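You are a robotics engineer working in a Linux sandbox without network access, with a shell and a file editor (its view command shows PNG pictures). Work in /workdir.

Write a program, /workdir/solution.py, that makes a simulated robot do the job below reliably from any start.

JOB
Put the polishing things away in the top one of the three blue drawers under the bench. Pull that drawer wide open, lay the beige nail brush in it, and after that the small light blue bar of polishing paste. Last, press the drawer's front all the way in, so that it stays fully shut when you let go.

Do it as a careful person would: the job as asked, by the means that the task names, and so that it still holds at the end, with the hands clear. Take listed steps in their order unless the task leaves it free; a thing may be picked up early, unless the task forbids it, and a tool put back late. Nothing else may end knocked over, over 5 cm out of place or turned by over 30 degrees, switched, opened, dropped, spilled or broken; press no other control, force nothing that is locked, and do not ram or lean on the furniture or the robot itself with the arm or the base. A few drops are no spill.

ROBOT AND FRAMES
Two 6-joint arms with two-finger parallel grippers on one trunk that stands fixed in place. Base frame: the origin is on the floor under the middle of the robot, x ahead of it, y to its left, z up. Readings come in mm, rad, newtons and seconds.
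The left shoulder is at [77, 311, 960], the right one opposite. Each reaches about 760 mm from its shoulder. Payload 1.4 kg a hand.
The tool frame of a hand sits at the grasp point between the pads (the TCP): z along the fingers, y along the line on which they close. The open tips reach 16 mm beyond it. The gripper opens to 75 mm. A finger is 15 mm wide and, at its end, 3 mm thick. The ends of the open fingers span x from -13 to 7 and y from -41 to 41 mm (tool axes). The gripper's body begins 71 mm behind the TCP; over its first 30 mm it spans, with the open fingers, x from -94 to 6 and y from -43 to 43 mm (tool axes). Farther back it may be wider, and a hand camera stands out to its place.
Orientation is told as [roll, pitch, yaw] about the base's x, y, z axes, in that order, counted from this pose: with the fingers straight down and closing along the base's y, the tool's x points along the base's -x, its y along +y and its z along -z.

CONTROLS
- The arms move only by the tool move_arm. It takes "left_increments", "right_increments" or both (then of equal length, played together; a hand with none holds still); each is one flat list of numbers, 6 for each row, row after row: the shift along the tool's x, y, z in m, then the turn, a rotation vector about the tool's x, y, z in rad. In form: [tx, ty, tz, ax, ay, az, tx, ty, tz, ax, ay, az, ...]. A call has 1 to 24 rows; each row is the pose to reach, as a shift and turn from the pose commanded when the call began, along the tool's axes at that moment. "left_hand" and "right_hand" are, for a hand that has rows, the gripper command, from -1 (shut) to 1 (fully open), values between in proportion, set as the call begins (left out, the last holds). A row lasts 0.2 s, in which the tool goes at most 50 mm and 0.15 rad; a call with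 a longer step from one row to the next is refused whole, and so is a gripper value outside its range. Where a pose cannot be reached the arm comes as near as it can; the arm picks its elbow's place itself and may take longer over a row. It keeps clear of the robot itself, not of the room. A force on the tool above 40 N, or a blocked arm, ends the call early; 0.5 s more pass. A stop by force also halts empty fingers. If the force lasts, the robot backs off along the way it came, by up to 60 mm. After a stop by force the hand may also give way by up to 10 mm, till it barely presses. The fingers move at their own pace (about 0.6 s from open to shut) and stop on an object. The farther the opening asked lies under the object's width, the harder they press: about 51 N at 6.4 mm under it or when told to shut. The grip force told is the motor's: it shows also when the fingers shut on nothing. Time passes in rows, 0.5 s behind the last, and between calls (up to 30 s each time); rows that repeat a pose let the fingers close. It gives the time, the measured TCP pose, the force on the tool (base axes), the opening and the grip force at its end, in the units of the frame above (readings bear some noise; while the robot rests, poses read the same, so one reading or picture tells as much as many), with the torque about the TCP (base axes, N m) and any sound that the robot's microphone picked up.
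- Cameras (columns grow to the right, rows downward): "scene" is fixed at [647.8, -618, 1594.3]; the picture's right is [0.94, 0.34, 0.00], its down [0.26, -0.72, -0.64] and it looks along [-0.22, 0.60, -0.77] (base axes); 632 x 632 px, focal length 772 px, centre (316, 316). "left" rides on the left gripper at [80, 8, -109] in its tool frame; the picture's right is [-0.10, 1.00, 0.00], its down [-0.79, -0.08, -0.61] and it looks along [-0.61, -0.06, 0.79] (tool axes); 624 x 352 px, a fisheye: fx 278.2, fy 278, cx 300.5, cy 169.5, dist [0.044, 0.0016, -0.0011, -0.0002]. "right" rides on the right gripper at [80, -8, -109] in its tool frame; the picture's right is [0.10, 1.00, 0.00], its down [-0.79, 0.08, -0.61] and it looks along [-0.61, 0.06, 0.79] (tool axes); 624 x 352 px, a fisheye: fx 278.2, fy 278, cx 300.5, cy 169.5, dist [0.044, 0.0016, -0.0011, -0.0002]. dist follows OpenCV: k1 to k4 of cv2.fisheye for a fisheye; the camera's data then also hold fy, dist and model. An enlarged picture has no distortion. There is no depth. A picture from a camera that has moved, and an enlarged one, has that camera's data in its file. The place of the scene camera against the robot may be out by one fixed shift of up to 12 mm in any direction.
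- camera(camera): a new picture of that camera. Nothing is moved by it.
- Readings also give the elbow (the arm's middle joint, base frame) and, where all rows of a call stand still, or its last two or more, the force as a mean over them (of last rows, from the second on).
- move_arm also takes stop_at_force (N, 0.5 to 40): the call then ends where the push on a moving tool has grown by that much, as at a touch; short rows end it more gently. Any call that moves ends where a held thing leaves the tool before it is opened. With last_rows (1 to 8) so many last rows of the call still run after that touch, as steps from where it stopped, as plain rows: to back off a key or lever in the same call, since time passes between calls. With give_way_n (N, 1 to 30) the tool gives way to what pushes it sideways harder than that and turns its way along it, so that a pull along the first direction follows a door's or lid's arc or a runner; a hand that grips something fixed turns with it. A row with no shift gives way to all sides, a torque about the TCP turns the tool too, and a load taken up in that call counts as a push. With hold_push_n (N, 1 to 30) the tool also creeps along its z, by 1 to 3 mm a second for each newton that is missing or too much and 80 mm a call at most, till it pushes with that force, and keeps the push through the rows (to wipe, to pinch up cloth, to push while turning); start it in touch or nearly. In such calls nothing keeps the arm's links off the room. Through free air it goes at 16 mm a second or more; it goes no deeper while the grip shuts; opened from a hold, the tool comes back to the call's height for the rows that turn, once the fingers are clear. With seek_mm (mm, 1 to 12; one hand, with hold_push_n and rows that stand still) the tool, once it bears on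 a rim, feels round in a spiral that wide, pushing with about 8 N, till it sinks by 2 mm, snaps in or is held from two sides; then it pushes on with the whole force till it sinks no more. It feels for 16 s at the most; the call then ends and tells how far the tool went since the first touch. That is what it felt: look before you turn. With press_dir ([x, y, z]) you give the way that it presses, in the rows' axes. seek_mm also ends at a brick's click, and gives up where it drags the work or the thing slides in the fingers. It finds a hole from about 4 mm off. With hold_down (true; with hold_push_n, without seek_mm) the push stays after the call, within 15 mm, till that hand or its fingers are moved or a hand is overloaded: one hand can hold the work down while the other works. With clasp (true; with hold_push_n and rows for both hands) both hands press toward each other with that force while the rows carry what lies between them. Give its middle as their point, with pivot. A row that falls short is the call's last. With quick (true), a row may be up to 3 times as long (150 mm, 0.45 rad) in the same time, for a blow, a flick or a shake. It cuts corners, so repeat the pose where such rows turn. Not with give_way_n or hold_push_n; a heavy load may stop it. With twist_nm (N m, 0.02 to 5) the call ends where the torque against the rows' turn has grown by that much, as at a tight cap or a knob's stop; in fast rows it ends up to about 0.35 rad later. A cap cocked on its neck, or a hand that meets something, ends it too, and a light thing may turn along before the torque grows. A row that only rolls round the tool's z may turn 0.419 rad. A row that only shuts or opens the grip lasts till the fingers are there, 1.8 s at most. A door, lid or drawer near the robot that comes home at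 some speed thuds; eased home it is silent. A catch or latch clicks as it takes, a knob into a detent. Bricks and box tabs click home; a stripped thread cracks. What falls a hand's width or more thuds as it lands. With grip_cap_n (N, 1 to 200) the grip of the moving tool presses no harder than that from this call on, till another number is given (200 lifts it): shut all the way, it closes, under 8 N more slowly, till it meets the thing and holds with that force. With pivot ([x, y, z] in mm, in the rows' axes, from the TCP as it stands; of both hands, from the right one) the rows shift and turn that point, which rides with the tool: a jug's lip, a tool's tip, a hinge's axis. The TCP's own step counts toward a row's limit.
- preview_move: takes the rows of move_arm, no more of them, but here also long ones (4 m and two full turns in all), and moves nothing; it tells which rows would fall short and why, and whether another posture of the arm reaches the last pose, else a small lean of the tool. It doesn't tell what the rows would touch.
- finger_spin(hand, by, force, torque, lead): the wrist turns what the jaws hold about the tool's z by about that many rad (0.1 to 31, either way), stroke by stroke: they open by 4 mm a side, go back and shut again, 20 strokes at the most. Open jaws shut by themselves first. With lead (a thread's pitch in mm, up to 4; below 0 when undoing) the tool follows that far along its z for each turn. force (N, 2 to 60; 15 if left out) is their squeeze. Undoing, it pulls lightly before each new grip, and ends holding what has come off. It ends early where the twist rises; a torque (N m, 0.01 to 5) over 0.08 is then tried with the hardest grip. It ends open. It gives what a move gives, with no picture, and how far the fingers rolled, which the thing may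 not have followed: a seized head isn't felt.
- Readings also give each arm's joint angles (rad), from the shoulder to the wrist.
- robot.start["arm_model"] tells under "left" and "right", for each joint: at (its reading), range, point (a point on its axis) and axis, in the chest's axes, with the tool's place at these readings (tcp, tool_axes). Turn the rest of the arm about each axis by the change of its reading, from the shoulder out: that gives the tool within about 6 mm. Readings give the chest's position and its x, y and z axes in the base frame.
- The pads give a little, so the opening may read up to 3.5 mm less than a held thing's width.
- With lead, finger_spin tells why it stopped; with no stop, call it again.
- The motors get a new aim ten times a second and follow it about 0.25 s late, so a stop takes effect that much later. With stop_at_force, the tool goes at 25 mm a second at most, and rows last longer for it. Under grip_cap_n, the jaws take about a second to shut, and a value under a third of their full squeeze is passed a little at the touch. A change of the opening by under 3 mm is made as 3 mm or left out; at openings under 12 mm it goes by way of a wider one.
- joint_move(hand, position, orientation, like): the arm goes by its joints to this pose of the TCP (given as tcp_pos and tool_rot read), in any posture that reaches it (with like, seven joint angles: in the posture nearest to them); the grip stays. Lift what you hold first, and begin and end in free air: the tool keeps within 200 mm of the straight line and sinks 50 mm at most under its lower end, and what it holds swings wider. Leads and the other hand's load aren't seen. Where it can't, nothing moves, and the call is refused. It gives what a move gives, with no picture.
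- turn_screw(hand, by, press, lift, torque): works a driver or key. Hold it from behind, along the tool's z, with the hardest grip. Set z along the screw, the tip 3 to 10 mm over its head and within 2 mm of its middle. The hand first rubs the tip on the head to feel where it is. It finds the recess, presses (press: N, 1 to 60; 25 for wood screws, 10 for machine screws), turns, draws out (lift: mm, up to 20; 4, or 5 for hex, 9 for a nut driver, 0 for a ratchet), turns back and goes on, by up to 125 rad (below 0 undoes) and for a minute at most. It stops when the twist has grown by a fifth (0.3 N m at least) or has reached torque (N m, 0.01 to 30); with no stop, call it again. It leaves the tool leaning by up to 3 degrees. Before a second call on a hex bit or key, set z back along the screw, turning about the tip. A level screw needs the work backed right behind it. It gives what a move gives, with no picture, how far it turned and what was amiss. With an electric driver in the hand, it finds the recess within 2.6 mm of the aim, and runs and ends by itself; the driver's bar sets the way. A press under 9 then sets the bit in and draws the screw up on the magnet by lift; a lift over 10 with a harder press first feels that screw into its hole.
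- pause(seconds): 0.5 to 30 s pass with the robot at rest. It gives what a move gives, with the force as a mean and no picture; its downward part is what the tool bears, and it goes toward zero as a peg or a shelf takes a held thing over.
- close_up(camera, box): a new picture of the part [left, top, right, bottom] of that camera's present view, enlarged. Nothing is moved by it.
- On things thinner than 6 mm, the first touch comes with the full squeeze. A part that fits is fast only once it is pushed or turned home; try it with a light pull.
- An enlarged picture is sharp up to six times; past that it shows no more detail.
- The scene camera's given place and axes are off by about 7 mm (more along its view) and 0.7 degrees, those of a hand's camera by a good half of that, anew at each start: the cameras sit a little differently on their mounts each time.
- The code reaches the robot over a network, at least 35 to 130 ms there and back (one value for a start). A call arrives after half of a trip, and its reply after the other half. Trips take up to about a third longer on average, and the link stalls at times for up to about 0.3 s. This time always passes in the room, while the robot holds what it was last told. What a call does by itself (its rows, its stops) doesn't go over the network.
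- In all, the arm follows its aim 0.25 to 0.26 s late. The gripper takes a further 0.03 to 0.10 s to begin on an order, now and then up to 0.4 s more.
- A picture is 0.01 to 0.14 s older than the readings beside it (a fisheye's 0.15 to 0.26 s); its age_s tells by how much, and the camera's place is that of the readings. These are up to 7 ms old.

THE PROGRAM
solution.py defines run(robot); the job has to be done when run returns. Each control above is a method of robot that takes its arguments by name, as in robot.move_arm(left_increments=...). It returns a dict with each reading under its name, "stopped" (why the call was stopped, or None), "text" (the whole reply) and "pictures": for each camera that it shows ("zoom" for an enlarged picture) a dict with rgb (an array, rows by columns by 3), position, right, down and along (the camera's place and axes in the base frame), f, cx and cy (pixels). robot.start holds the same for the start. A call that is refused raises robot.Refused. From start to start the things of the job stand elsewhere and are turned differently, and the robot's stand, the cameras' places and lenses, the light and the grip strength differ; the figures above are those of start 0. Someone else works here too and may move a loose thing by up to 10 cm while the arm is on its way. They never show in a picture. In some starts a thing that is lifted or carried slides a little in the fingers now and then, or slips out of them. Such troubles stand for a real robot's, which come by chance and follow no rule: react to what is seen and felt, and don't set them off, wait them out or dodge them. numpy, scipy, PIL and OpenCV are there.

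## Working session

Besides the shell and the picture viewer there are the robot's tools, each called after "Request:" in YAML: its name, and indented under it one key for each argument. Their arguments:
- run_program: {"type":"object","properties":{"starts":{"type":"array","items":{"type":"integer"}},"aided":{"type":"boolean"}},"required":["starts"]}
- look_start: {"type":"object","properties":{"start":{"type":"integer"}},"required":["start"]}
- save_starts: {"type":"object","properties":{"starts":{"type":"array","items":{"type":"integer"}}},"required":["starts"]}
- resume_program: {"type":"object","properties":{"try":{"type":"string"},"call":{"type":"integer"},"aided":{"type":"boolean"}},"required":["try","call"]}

Start 0 reads:
clock: 0.0
left_tcp_pos: [262.4, 463.7, 1001.0]
left_tool_rot: [0.01, 0.003, 0.003]
left_wrist_force: [-0.4, -0.2, 1.0]
left_moment: [0.01, -0.01, 0.01]
left_gripper_width: 74.9
left_grasp_force: 0.1
left_joint angles: [-0.579, 0.091, 0.0, 1.648, 1.4, 1.583, -0.578]
left_elbow: [96.9, 324.0, 1223.1]
right_tcp_pos: [305.5, -131.7, 970.5]
right_tool_rot: [0.009, 0.0, 0.004]
right_wrist_force: [-0.8, 0.5, -0.2]
right_moment: [0.01, 0.02, -0.01]
right_gripper_width: 74.9
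right_grasp_force: 0.0
right_joint angles: [0.524, 0.236, 0.0, 1.6, 1.302, 1.562, 0.52]
right_elbow: [131.0, -259.1, 1217.0]
chest position: [0.1, 0.0, 960.2]
chest axes: [[1.0, 0.0004, 0.0], [-0.0004, 1.0, 0.0], [0.0, 0.0, 1.0]]
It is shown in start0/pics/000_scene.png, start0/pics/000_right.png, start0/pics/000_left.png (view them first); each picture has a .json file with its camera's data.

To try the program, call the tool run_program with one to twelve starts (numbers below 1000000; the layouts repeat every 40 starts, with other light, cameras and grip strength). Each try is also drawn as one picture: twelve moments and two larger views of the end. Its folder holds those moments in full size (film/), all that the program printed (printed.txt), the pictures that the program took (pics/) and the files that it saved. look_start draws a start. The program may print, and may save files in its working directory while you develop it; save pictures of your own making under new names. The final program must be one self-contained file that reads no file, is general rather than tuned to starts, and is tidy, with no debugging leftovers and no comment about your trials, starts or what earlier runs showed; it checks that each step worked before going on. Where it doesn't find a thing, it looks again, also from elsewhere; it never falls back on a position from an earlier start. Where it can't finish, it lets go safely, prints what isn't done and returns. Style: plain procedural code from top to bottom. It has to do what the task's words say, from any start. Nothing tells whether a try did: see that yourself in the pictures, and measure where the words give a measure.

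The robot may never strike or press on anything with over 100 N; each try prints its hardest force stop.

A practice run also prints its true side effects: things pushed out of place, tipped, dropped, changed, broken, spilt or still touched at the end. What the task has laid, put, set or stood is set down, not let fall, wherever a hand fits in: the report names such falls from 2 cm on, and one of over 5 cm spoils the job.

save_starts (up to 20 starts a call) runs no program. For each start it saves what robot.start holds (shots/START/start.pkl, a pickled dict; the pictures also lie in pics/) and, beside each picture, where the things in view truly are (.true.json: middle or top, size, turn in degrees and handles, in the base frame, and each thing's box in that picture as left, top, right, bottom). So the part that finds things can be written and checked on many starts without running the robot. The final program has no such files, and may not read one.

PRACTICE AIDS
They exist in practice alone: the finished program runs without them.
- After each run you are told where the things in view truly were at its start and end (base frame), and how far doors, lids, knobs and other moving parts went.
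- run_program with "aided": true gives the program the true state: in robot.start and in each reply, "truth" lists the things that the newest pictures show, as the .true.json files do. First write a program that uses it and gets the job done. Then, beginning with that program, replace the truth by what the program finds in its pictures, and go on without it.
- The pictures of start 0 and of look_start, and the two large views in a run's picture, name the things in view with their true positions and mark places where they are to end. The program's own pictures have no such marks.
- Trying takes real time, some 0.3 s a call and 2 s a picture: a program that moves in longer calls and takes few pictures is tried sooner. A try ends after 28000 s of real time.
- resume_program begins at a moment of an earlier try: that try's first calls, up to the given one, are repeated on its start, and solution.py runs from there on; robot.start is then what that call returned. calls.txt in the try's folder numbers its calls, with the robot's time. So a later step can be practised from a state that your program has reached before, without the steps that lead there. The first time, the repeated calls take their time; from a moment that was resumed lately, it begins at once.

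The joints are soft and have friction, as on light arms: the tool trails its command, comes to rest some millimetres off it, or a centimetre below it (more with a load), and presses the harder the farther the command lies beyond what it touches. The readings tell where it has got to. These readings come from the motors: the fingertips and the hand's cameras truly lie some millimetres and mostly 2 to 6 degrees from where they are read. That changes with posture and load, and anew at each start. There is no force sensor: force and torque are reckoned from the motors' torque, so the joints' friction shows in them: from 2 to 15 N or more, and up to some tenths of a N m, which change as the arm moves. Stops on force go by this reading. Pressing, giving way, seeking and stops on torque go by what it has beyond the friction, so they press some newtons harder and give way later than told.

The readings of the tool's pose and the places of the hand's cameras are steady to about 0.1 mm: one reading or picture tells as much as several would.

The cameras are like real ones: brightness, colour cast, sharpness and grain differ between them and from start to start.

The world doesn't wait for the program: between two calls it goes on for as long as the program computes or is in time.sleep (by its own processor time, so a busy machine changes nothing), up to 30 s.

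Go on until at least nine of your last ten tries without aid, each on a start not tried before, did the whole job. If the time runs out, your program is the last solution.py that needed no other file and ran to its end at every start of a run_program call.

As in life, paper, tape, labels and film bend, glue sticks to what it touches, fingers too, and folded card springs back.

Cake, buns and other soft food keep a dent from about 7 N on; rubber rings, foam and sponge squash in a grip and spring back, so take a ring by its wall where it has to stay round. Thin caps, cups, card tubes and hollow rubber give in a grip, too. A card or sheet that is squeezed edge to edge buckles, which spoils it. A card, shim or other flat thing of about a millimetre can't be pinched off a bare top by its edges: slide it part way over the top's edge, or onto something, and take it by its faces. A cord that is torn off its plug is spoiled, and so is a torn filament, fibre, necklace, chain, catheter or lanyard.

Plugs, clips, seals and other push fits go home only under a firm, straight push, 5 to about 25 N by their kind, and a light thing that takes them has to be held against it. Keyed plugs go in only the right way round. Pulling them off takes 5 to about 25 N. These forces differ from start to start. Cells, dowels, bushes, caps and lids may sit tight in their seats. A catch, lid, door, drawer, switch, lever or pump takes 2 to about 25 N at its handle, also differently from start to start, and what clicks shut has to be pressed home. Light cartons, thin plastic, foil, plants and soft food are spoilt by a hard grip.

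```bash
cd /workdir; ls -laR . | head -50; cat start0/pics/*.json; nproc; python3 -c "import cv2, scipy, numpy; print(cv2.__version__, scipy.__version__, numpy.__version__)"
```

```text
.:
total 16
drwxr-xr-x  4 agent agent 4096 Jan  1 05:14 .
drwxr-xr-x 22 root  root  4096 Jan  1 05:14 ..
drwxr-xr-x  2 agent agent 4096 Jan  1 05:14 pics
drwxr-xr-x  3 agent agent 4096 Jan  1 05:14 start0

./pics:
total 8
drwxr-xr-x 2 agent agent 4096 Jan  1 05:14 .
drwxr-xr-x 4 agent agent 4096 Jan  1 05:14 ..

./start0:
total 12
drwxr-xr-x 3 agent agent 4096 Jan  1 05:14 .
drwxr-xr-x 4 agent agent 4096 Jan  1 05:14 ..
drwxr-xr-x 2 agent agent 4096 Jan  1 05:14 pics

./start0/pics:
total 1028
drwxr-xr-x 2 agent agent   4096 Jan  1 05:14 .
drwxr-xr-x 3 agent agent   4096 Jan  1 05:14 ..
-rw-r--r-- 1 agent agent    273 Jan  1  1970 000_left.json
-rw-r--r-- 1 agent agent 261025 Jan  1  1970 000_left.png
-rw-r--r-- 1 agent agent    271 Jan  1  1970 000_right.json
-rw-r--r-- 1 agent agent 261716 Jan  1  1970 000_right.png
-rw-r--r-- 1 agent agent    195 Jan  1  1970 000_scene.json
-rw-r--r-- 1 agent agent 506012 Jan  1  1970 000_scene.png
{"position": [182.7, 471.3, 1111.6], "right": [0.0961, 0.9953, 0.0097], "down": [0.7909, -0.0822, 0.6065], "along": [0.6044, -0.0506, -0.7951], "f": 278.2, "cx": 300.5, "cy": 169.5, "fy": 278.0, "dist": [0.044, 0.0016, -0.0011, -0.0002], "model": "fisheye", "age_s": 0.184}{"position": [226.5, -141.4, 1079.2], "right": [-0.1003, 0.9949, 0.009], "down": [0.7882, 0.0738, 0.611], "along": [0.6073, 0.0683, -0.7916], "f": 278.2, "cx": 300.5, "cy": 169.5, "fy": 278.0, "dist": [0.044, 0.0016, -0.0011, -0.0002], "model": "fisheye", "age_s": 0.231}{"position": [647.8, -618.0, 1594.3], "right": [0.9412, 0.3377, 0.0], "down": [0.2592, -0.7224, -0.641], "along": [-0.2165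, 0.6033, -0.7675], "f": 771.8, "cx": 316.0, "cy": 316.0, "age_s": 0.066}2
4.12.0 1.16.1 2.3.5
```

View /workdir/start0/pics/000_scene.png

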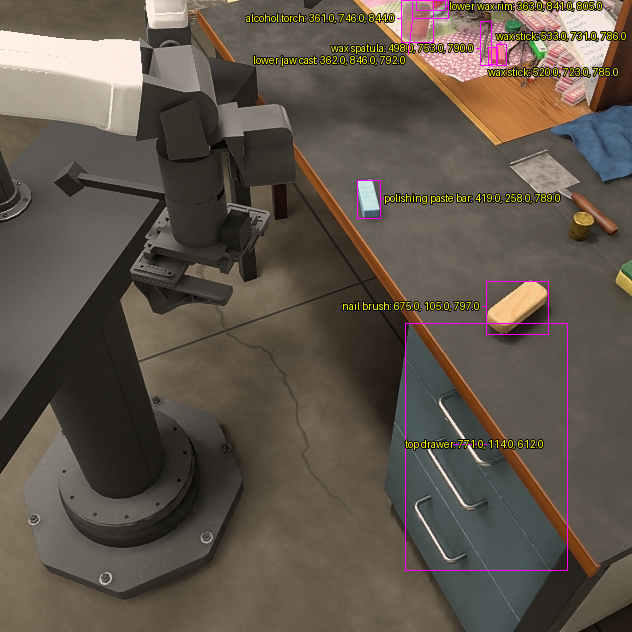

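View /workdir/start0/pics/000_right.png

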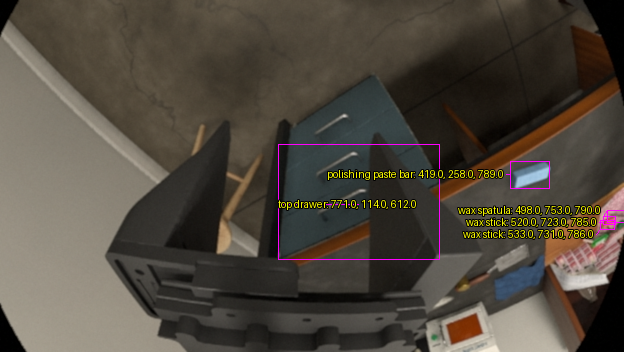

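View /workdir/start0/pics/000_left.png

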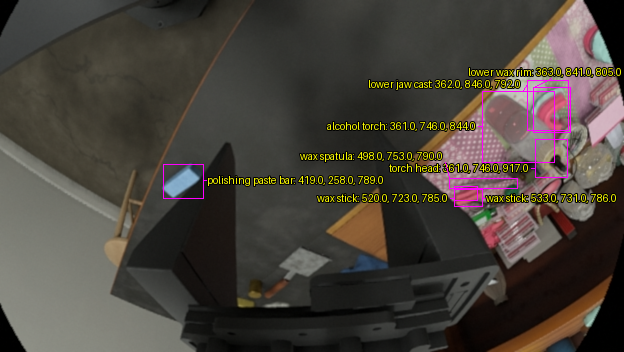

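Request:
save_starts:
  starts: [0,1,2,3,4,5,6,7,8,9,10,11,12,13,14,15,16,17,18,19]

```text
shots/0: start.pkl, pics/000_scene.true.json, pics/000_right.true.json, pics/000_left.true.json
shots/1: start.pkl, pics/000_scene.true.json, pics/000_right.true.json, pics/000_left.true.json
shots/2: start.pkl, pics/000_scene.true.json, pics/000_right.true.json, pics/000_left.true.json
shots/3: start.pkl, pics/000_scene.true.json, pics/000_right.true.json, pics/000_left.true.json
shots/4: start.pkl, pics/000_scene.true.json, pics/000_right.true.json, pics/000_left.true.json
shots/5: start.pkl, pics/000_scene.true.json, pics/000_right.true.json, pics/000_left.true.json
shots/6: start.pkl, pics/000_scene.true.json, pics/000_right.true.json, pics/000_left.true.json
shots/7: start.pkl, pics/000_scene.true.json, pics/000_right.true.json, pics/000_left.true.json
shots/8: start.pkl, pics/000_scene.true.json, pics/000_right.true.json, pics/000_left.true.json
shots/9: start.pkl, pics/000_scene.true.json, pics/000_right.true.json, pics/000_left.true.json
shots/10: start.pkl, pics/000_scene.true.json, pics/000_right.true.json, pics/000_left.true.json
shots/11: start.pkl, pics/000_scene.true.json, pics/000_right.true.json, pics/000_left.true.json
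shots/12: start.pkl, pics/000_scene.true.json, pics/000_right.true.json, pics/000_left.true.json
shots/13: start.pkl, pics/000_scene.true.json, pics/000_right.true.json, pics/000_left.true.json
shots/14: start.pkl, pics/000_scene.true.json, pics/000_right.true.json, pics/000_left.true.json
shots/15: start.pkl, pics/000_scene.true.json, pics/000_right.true.json, pics/000_left.true.json
shots/16: start.pkl, pics/000_scene.true.json, pics/000_right.true.json, pics/000_left.true.json
shots/17: start.pkl, pics/000_scene.true.json, pics/000_right.true.json, pics/000_left.true.json
shots/18: start.pkl, pics/000_scene.true.json, pics/000_right.true.json, pics/000_left.true.json
shots/19: start.pkl, pics/000_scene.true.json, pics/000_right.true.json, pics/000_left.true.json
```

```bash
cd /workdir; ls -R shots/0; cat shots/0/pics/000_scene.true.json; echo; python3 -c "
import pickle
s=pickle.load(open('shots/0/start.pkl','rb'))
for k,v in s.items():
    if k=='pictures':
        for c,p in v.items(): print(c,{a:(b.shape if hasattr(b,'shape') and b.ndim>1 else b) for a,b in p.items()})
    else: print(k,':',v)
"
```

```text
shots/0:
pics
start.pkl

shots/0/pics:
000_left.json
000_left.png
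000_left.true.json
000_right.json
000_right.png
000_right.true.json
000_scene.json
000_scene.png
000_scene.true.json
{"time_s": 0.0, "things": [{"name": "top drawer", "centre": [771.0, 114.0, 612.0], "handles": [[646.0, -12.0, 647.0]], "moves": "slides", "axis": [-0.71, -0.71, 0.0], "now": 0.0, "shut_open": [0.0, 320.0], "box": [405, 323, 567, 570]}, {"name": "nail brush", "centre": [675.0, 105.0, 797.0], "size": [95.0, 36.0, 34.0], "yaw": -119.0, "tilt": 0, "foot_top_z": [780.0, 814.0], "box": [486, 281, 548, 334]}, {"name": "polishing paste bar", "centre": [419.0, 258.0, 789.0], "size": [70.0, 25.0, 18.0], "yaw": -64.0, "tilt": 0, "foot_top_z": [780.0, 798.0], "box": [357, 180, 380, 218]}, {"name": "torch head", "centre": [361.0, 746.0, 917.0], "size": [34.0, 33.0, 44.0], "yaw": -65.0, "tilt": 0, "foot_top_z": [895.0, 939.0]}, {"name": "alcohol torch", "centre": [361.0, 746.0, 844.0], "size": [54.0, 53.0, 126.0], "yaw": -65.0, "tilt": 0, "foot_top_z": [781.0, 907.0], "box": [401, 0, 433, 42]}, {"name": "wax stick", "centre": [520.0, 723.0, 785.0], "size": [43.0, 12.0, 9.0], "yaw": -72.0, "tilt": 0, "foot_top_z": [781.0, 790.0], "box": [488, 47, 497, 64]}, {"name": "wax spatula", "centre": [498.0, 753.0, 790.0], "size": [136.0, 6.0, 6.0], "yaw": -85.0, "tilt": 19, "foot_top_z": [778.0, 802.0], "box": [480, 21, 491, 65]}, {"name": "lower wax rim", "centre": [363.0, 841.0, 805.0], "size": [65.0, 51.0, 21.0], "yaw": 7.0, "tilt": 0, "foot_top_z": [795.0, 815.0], "box": [415, 0, 445, 10]}, {"name": "wax stick", "centre": [533.0, 731.0, 786.0], "size": [54.0, 14.0, 11.0], "yaw": -75.0, "tilt": 0, "foot_top_z": [781.0, 792.0], "box": [496, 44, 506, 65]}, {"name": "lower jaw cast", "centre": [362.0, 846.0, 792.0], "size": [72.0, 70.0, 21.0], "yaw": 7.0, "tilt": 0, "foot_top_z":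 [781.0, 802.0], "box": [412, 0, 448, 18]}]}
stopped : None
text : clock: 0.0
left_tcp_pos: [262.4, 463.7, 1001.0]
left_tool_rot: [0.01, 0.003, 0.003]
left_wrist_force: [-0.4, -0.2, 1.0]
left_moment: [0.01, -0.01, 0.01]
left_gripper_width: 74.9
left_grasp_force: 0.1
left_joint angles: [-0.579, 0.091, 0.0, 1.648, 1.4, 1.583, -0.578]
left_elbow: [96.9, 324.0, 1223.1]
right_tcp_pos: [305.5, -131.7, 970.5]
right_tool_rot: [0.009, 0.0, 0.004]
right_wrist_force: [-0.8, 0.5, -0.2]
right_moment: [0.01, 0.02, -0.01]
right_gripper_width: 74.9
right_grasp_force: 0.0
right_joint angles: [0.524, 0.236, 0.0, 1.6, 1.302, 1.562, 0.52]
right_elbow: [131.0, -259.1, 1217.0]
chest position: [0.1, 0.0, 960.2]
chest axes: [[1.0, 0.0004, 0.0], [-0.0004, 1.0, 0.0], [0.0, 0.0, 1.0]]
clock : 0.0
left_tcp_pos : [262.4, 463.7, 1001.0]
left_tool_rot : [0.01, 0.003, 0.003]
left_wrist_force : [-0.4, -0.2, 1.0]
left_moment : [0.01, -0.01, 0.01]
left_gripper_width : 74.9
left_grasp_force : 0.1
left_joint angles : [-0.579, 0.091, 0.0, 1.648, 1.4, 1.583, -0.578]
left_elbow : [96.9, 324.0, 1223.1]
right_tcp_pos : [305.5, -131.7, 970.5]
right_tool_rot : [0.009, 0.0, 0.004]
right_wrist_force : [-0.8, 0.5, -0.2]
right_moment : [0.01, 0.02, -0.01]
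right_gripper_width : 74.9
right_grasp_force : 0.0
right_joint angles : [0.524, 0.236, 0.0, 1.6, 1.302, 1.562, 0.52]
right_elbow : [131.0, -259.1, 1217.0]
chest position : [0.1, 0.0, 960.2]
chest axes : [[1.0, 0.0004, 0.0], [-0.0004, 1.0, 0.0], [0.0, 0.0, 1.0]]
scene {'position': array([ 647.8, -618. , 1594.3]), 'right': array([0.9412, 0.3377, 0.    ]), 'down': array([ 0.2592, -0.7224, -0.641 ]), 'along': array([-0.2165,  0.6033, -0.7675]), 'f': 771.8, 'cx': 316.0, 'cy': 316.0, 'age_s': 0.066, 'rgb': (632, 632, 3)}
right {'position': array([ 226.5, -141.4, 1079.2]), 'right': array([-0.1003,  0.9949,  0.009 ]), 'down': array([0.7882, 0.0738, 0.611 ]), 'along': array([ 0.6073,  0.0683, -0.7916]), 'f': 278.2, 'cx': 300.5, 'cy': 169.5, 'fy': 278.0, 'dist': array([ 0.044 ,  0.0016, -0.0011, -0.0002]), 'model': 'fisheye', 'age_s': 0.231, 'rgb': (352, 624, 3)}
left {'position': array([ 182.7,  471.3, 1111.6]), 'right': array([0.0961, 0.9953, 0.0097]), 'down': array([ 0.7909, -0.0822,  0.6065]), 'along': array([ 0.6044, -0.0506, -0.7951]), 'f': 278.2, 'cx': 300.5, 'cy': 169.5, 'fy': 278.0, 'dist': array([ 0.044 ,  0.0016, -0.0011, -0.0002]), 'model': 'fisheye', 'age_s': 0.184, 'rgb': (352, 624, 3)}
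arm_model : {'left': {'at': [-0.58015, 0.09111, 0.0, 1.64759, 1.40045, 1.58232, -0.57735], 'range': [[-2.58309, 3.01942], [-1.53589, 2.05949], [0.0, 0.0], [0.03491, 3.05433], [-1.53589, 1.53589], [0.03491, 3.10669], [-2.05949, 2.05949]], 'point': [[60.0, 300.0, -40.9], [76.7, 310.9, 0.0], [76.7, 310.9, 0.0], [96.8, 324.1, 262.9], [307.2, 462.0, 281.1], [340.4, 483.8, 207.2], [307.2, 462.5, 171.8]], 'axis': [[0.0, 0.0, -1.0], [-0.5482, 0.8364, 0.0], [0.0, 0.0, 0.0], [-0.5482, 0.8364, 0.0], [-0.5482, 0.8364, 0.0], [0.8363, 0.5482, 0.0025], [0.0042, -0.011, 0.9999]], 'slides': [False, False, False, False, False, False, False], 'tcp': [262.7, 463.8, 41.0], 'tool_axes': [[-1.0, -0.0029, 0.0041], [-0.0028, 0.9999, 0.011], [-0.0042, 0.011, -0.9999]]}, 'right': {'at': [0.5229, 0.23492, 0.0, 1.59959, 1.30254, 1.56277, 0.51924], 'range': [[-2.58309, 3.01942], [-1.53589, 2.05949], [0.0, 0.0], [0.03491, 3.05433], [-1.53589, 1.53589], [0.03491, 3.10669], [-2.05949, 2.05949]], 'point': [[60.0, -300.0, -40.9], [77.3, -290.0, 0.0], [77.3, -290.0, 0.0], [130.6, -259.3, 256.7], [349.0, -133.4, 250.8], [383.6, -113.5, 177.0], [349.3, -132.9, 141.5]], 'axis': [[0.0, 0.0, 1.0], [-0.4994, 0.8664, 0.0], [0.0, 0.0, 0.0], [-0.4994, 0.8664, 0.0], [-0.4994, 0.8664, 0.0], [-0.8664, -0.4994, -0.0045], [-0.0001, 0.0092, -1.0]], 'slides': [False, False, False, False, False, False, False], 'tcp': [305.3, -131.8, 10.5], 'tool_axes': [[-1.0, -0.0037, 0.0001], [-0.0037, 1.0, 0.0092], [-0.0001, 0.0092, -1.0]]}}
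```

```bash
cd /workdir; cat > summ.py <<'E'
import pickle,json,sys,os
import numpy as np
from PIL import Image
ids=sorted(int(d) for d in os.listdir('shots'))
for i in ids:
    s=pickle.load(open(f'shots/{i}/start.pkl','rb'))
    th={}
    for c in ['scene','right','left']:
        for t in json.load(open(f'shots/{i}/pics/000_{c}.true.json'))['things']:
            th.setdefault(t['name'],(c,t))
    p=s['pictures']['scene']
    print(i,'cam',p['position'],p['along'],p['f'],'chest',s['chest position'],'L',s['left_tcp_pos'],'R',s['right_tcp_pos'])
    for n in ['top drawer','nail brush','polishing paste bar']:
        if n in th:
            c,t=th[n]
            print('    ',n,c,t['centre'],t.get('handles'),t.get('axis'),t.get('shut_open'),t.get('now'),t.get('size'),t.get('yaw'),t.get('foot_top_z'))
        else: print('    ',n,'MISSING')
E
python3 summ.py
python3 -c "
from PIL import Image
for k in range(0,20,6):
    im=Image.new('RGB',(632*3,632*2))
    for j in range(6):
        if k+j<20: im.paste(Image.open(f'shots/{k+j}/pics/000_scene.png'),(632*(j%3),632*(j//3)))
    im.save(f'/tmp/m{k}.png')
"
```

```text
0 cam [ 647.8 -618.  1594.3] [-0.2165  0.6033 -0.7675] 771.8 chest [0.1, 0.0, 960.2] L [262.4, 463.7, 1001.0] R [305.5, -131.7, 970.5]
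     top drawer scene [771.0, 114.0, 612.0] [[646.0, -12.0, 647.0]] [-0.71, -0.71, 0.0] [0.0, 320.0] 0.0 None None None
     nail brush scene [675.0, 105.0, 797.0] None None None None [95.0, 36.0, 34.0] -119.0 [780.0, 814.0]
     polishing paste bar scene [419.0, 258.0, 789.0] None None None None [70.0, 25.0, 18.0] -64.0 [780.0, 798.0]
1 cam [ 389.2 -788.3 1406.5] [ 0.0631  0.8341 -0.5479] 814.5 chest [0.2, 0.0, 960.1] L [300.4, 142.3, 995.6] R [306.9, -131.1, 970.6]
     top drawer scene [876.0, -65.0, 612.0] [[698.0, -65.0, 647.0]] [-1.0, 0.0, 0.0] [0.0, 320.0] 0.0 None None None
     nail brush scene [736.0, 57.0, 797.0] None None None None [95.0, 36.0, 34.0] -84.0 [780.0, 814.0]
     polishing paste bar scene [775.0, 225.0, 789.0] None None None None [70.0, 25.0, 18.0] -40.0 [780.0, 798.0]
2 cam [ 242.6 -800.2 1365.3] [ 0.1565  0.8519 -0.4998] 849.5 chest [-0.1, -0.0, 960.0] L [301.1, 146.8, 970.3] R [368.0, -203.4, 970.3]
     top drawer scene [826.0, -65.0, 612.0] [[648.0, -65.0, 647.0]] [-1.0, 0.0, 0.0] [0.0, 320.0] 0.0 None None None
     nail brush scene [685.0, 54.0, 797.0] None None None None [95.0, 36.0, 34.0] 83.0 [780.0, 814.0]
     polishing paste bar scene [665.0, 157.0, 789.0] None None None None [70.0, 25.0, 18.0] -94.0 [780.0, 798.0]
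3 cam [ 661.5 -917.5 1801.6] [-0.2019  0.6618 -0.722 ] 868.2 chest [0.0, 0.0, 960.0] L [344.3, 193.5, 970.4] R [259.7, -80.1, 992.8]
     top drawer scene [771.0, 114.0, 612.0] [[646.0, -12.0, 647.0]] [-0.71, -0.71, 0.0] [0.0, 320.0] 0.0 None None None
     nail brush scene [583.0, 86.0, 797.0] None None None None [95.0, 36.0, 34.0] -91.0 [780.0, 814.0]
     polishing paste bar scene [478.0, 296.0, 789.0] None None None None [70.0, 25.0, 18.0] 67.0 [780.0, 798.0]
4 cam [ 365.5 -812.6 1366. ] [ 0.0507  0.8362 -0.546 ] 864.8 chest [0.2, -0.0, 960.0] L [266.9, 455.6, 1019.5] R [299.4, -147.3, 1003.9]
     top drawer scene [771.0, 114.0, 612.0] [[646.0, -12.0, 647.0]] [-0.71, -0.71, 0.0] [0.0, 320.0] 0.0 None None None
     nail brush scene [634.0, 40.0, 797.0] None None None None [95.0, 36.0, 34.0] 8.0 [780.0, 814.0]
     polishing paste bar scene [567.0, 211.0, 789.0] None None None None [70.0, 25.0, 18.0] 83.0 [780.0, 798.0]
5 cam [ 516.3 -689.8 1573.3] [-0.0351  0.6869 -0.7259] 775.2 chest [0.1, 0.2, 959.9] L [320.5, 97.4, 970.6] R [299.8, -145.2, 1002.9]
     top drawer scene [876.0, -65.0, 612.0] [[698.0, -65.0, 647.0]] [-1.0, 0.0, 0.0] [0.0, 320.0] 0.0 None None None
     nail brush scene [745.0, -26.0, 797.0] None None None None [95.0, 36.0, 34.0] -117.0 [780.0, 814.0]
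     polishing paste bar scene [780.0, 137.0, 789.0] None None None None [70.0, 25.0, 18.0] -18.0 [780.0, 798.0]
6 cam [  106.2 -1056.8  1529.5] [ 0.257   0.8224 -0.5075] 868.2 chest [-0.1, 0.0, 960.0] L [303.6, 142.7, 995.4] R [297.5, -151.2, 970.3]
     top drawer scene [771.0, 114.0, 612.0] [[646.0, -12.0, 647.0]] [-0.71, -0.71, 0.0] [0.0, 320.0] 0.0 None None None
     nail brush scene [621.0, 219.0, 797.0] None None None None [95.0, 36.0, 34.0] 2.0 [780.0, 814.0]
     polishing paste bar scene [665.0, 133.0, 789.0] None None None None [70.0, 25.0, 18.0] -149.0 [780.0, 798.0]
7 cam [ 447.5 -747.4 1443. ] [-0.025   0.8247 -0.565 ] 763.4 chest [0.0, -0.0, 960.0] L [304.9, 130.8, 1001.0] R [265.4, -63.4, 970.6]
     top drawer scene [826.0, -15.0, 612.0] [[648.0, -15.0, 647.0]] [-1.0, 0.0, 0.0] [0.0, 320.0] 0.0 None None None
     nail brush scene [697.0, 198.0, 797.0] None None None None [95.0, 36.0, 34.0] -118.0 [780.0, 814.0]
     polishing paste bar scene [765.0, 156.0, 789.0] None None None None [70.0, 25.0, 18.0] 81.0 [780.0, 798.0]
8 cam [ 499.5 -892.3 1838.6] [-0.0732  0.6507 -0.7558] 868.2 chest [-0.0, 0.1, 960.1] L [264.6, 457.5, 996.3] R [302.2, -142.3, 1020.1]
     top drawer scene [771.0, 114.0, 612.0] [[646.0, -12.0, 647.0]] [-0.71, -0.71, 0.0] [0.0, 320.0] 0.0 None None None
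     nail brush scene [610.0, 57.0, 797.0] None None None None [95.0, 36.0, 34.0] 39.0 [780.0, 814.0]
     polishing paste bar scene [530.0, 242.0, 789.0] None None None None [70.0, 25.0, 18.0] -74.0 [780.0, 798.0]
9 cam [ 200.3  664.3 1446.2] [ 0.3387 -0.7625 -0.5512] 868.2 chest [0.0, 0.2, 960.2] L [321.3, 94.8, 971.1] R [292.2, -159.8, 1002.6]
     top drawer scene [776.0, -115.0, 612.0] [[598.0, -115.0, 647.0]] [-1.0, 0.0, 0.0] [0.0, 320.0] 0.0 None None None
     nail brush scene [718.0, -81.0, 797.0] None None None None [95.0, 36.0, 34.0] 168.0 [780.0, 814.0]
     polishing paste bar scene [670.0, 133.0, 789.0] None None None None [70.0, 25.0, 18.0] 162.0 [780.0, 798.0]
10 cam [ 177.5 -758.8 1355.7] [ 0.296   0.8179 -0.4934] 832.8 chest [0.1, 0.1, 960.0] L [303.0, 136.4, 970.5] R [306.9, -129.0, 970.8]
     top drawer scene [876.0, -65.0, 612.0] [[698.0, -65.0, 647.0]] [-1.0, 0.0, 0.0] [0.0, 320.0] 0.0 None None None
     nail brush scene [732.0, -12.0, 797.0] None None None None [95.0, 36.0, 34.0] -75.0 [780.0, 814.0]
     polishing paste bar scene [738.0, 123.0, 789.0] None None None None [70.0, 25.0, 18.0] 104.0 [780.0, 798.0]
11 cam [ 420.  -659.4 1577. ] [ 0.0302  0.6904 -0.7228] 712.8 chest [-0.0, -0.1, 959.8] L [294.6, 154.3, 970.7] R [294.5, -156.4, 970.1]
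     top drawer scene [826.0, -65.0, 612.0] [[648.0, -65.0, 647.0]] [-1.0, 0.0, 0.0] [0.0, 320.0] 0.0 None None None
     nail brush scene [746.0, 18.0, 797.0] None None None None [95.0, 36.0, 34.0] 2.0 [780.0, 814.0]
     polishing paste bar scene [714.0, 233.0, 789.0] None None None None [70.0, 25.0, 18.0] -4.0 [780.0, 798.0]
12 cam [ 145.9 -699.2 1431. ] [ 0.4011  0.7216 -0.5643] 868.2 chest [0.1, 0.1, 960.0] L [302.7, 135.3, 972.2] R [300.3, -144.1, 970.5]
     top drawer scene [826.0, -65.0, 612.0] [[648.0, -65.0, 647.0]] [-1.0, 0.0, 0.0] [0.0, 320.0] 0.0 None None None
     nail brush scene [726.0, 40.0, 797.0] None None None None [95.0, 36.0, 34.0] 121.0 [780.0, 814.0]
     polishing paste bar scene [735.0, 192.0, 789.0] None None None None [70.0, 25.0, 18.0] -6.0 [780.0, 798.0]
13 cam [ 340.5  772.6 1382. ] [ 0.0794 -0.8447 -0.5293] 610.3 chest [-0.1, 0.0, 959.9] L [298.9, 147.3, 970.6] R [304.0, -135.5, 970.6]
     top drawer scene [726.0, -65.0, 612.0] [[548.0, -65.0, 647.0]] [-1.0, 0.0, 0.0] [0.0, 320.0] 0.0 None None None
     nail brush scene [722.0, 98.0, 797.0] None None None None [95.0, 36.0, 34.0] -136.0 [780.0, 814.0]
     polishing paste bar scene [637.0, 111.0, 789.0] None None None None [70.0, 25.0, 18.0] -105.0 [780.0, 798.0]
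14 cam [ 619.6 -757.7 1459.7] [-0.1796  0.762  -0.6222] 744.2 chest [0.0, 0.1, 959.9] L [296.0, 156.7, 1002.6] R [310.9, -124.1, 970.6]
     top drawer scene [771.0, 114.0, 612.0] [[646.0, -12.0, 647.0]] [-0.71, -0.71, 0.0] [0.0, 320.0] 0.0 None None None
     nail brush scene [721.0, 145.0, 797.0] None None None None [95.0, 36.0, 34.0] 108.0 [780.0, 814.0]
     polishing paste bar scene [495.0, 224.0, 789.0] None None None None [70.0, 25.0, 18.0] -46.0 [780.0, 798.0]
15 cam [ 433.1 -722.9 1556.1] [-0.0339  0.7058 -0.7076] 748.2 chest [0.2, 0.0, 959.9] L [320.5, 96.4, 971.0] R [300.6, -141.6, 1005.1]
     top drawer scene [776.0, -65.0, 612.0] [[598.0, -65.0, 647.0]] [-1.0, 0.0, 0.0] [0.0, 320.0] 0.0 None None None
     nail brush scene [671.0, -57.0, 797.0] None None None None [95.0, 36.0, 34.0] 22.0 [780.0, 814.0]
     polishing paste bar scene [723.0, 89.0, 789.0] None None None None [70.0, 25.0, 18.0] 15.0 [780.0, 798.0]
16 cam [ 586.4  255.6 1575.4] [-0.2025 -0.6632 -0.7205] 634.7 chest [-0.0, 0.1, 959.9] L [270.7, -17.5, 972.1] R [160.2, -545.3, 970.1]
     top drawer scene [609.0, -630.0, 612.0] [[483.0, -504.0, 647.0]] [-0.71, 0.71, 0.0] [0.0, 320.0] 0.0 None None None
     nail brush scene [653.0, -548.0, 797.0] None None None None [95.0, 36.0, 34.0] -56.0 [780.0, 814.0]
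     polishing paste bar scene [779.0, -309.0, 789.0] None None None None [70.0, 25.0, 18.0] -17.0 [780.0, 798.0]
17 cam [ 540.7 -660.5 1515.2] [-0.1796  0.7127 -0.6781] 771.6 chest [0.0, 0.2, 960.0] L [331.4, 216.2, 970.6] R [319.5, -94.4, 970.9]
     top drawer scene [701.0, 184.0, 612.0] [[575.0, 59.0, 647.0]] [-0.71, -0.71, 0.0] [0.0, 320.0] 0.0 None None None
     nail brush scene [626.0, 161.0, 797.0] None None None None [95.0, 36.0, 34.0] 153.0 [780.0, 814.0]
     polishing paste bar scene [557.0, 274.0, 789.0] None None None None [70.0, 25.0, 18.0] 84.0 [780.0, 798.0]
18 cam [ 281.7 -620.3 1592.2] [ 0.128   0.6563 -0.7436] 710.3 chest [-0.1, 0.1, 960.1] L [248.3, 112.1, 1023.2] R [307.7, -136.6, 973.7]
     top drawer scene [776.0, -65.0, 612.0] [[598.0, -65.0, 647.0]] [-1.0, 0.0, 0.0] [0.0, 320.0] 0.0 None None None
     nail brush scene [691.0, -36.0, 797.0] None None None None [95.0, 36.0, 34.0] 69.0 [780.0, 814.0]
     polishing paste bar scene [651.0, 216.0, 789.0] None None None None [70.0, 25.0, 18.0] 176.0 [780.0, 798.0]
19 cam [ 322.9  961.3 1688.9] [ 0.1058 -0.7803 -0.6163] 868.2 chest [-0.1, -0.2, 959.9] L [305.4, 129.0, 970.5] R [304.5, -132.7, 970.3]
     top drawer scene [826.0, -65.0, 612.0] [[648.0, -65.0, 647.0]] [-1.0, 0.0, 0.0] [0.0, 320.0] 0.0 None None None
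     nail brush scene [692.0, -1.0, 797.0] None None None None [95.0, 36.0, 34.0] 81.0 [780.0, 814.0]
     polishing paste bar scene [745.0, 128.0, 789.0] None None None None [70.0, 25.0, 18.0] -168.0 [780.0, 798.0]
```

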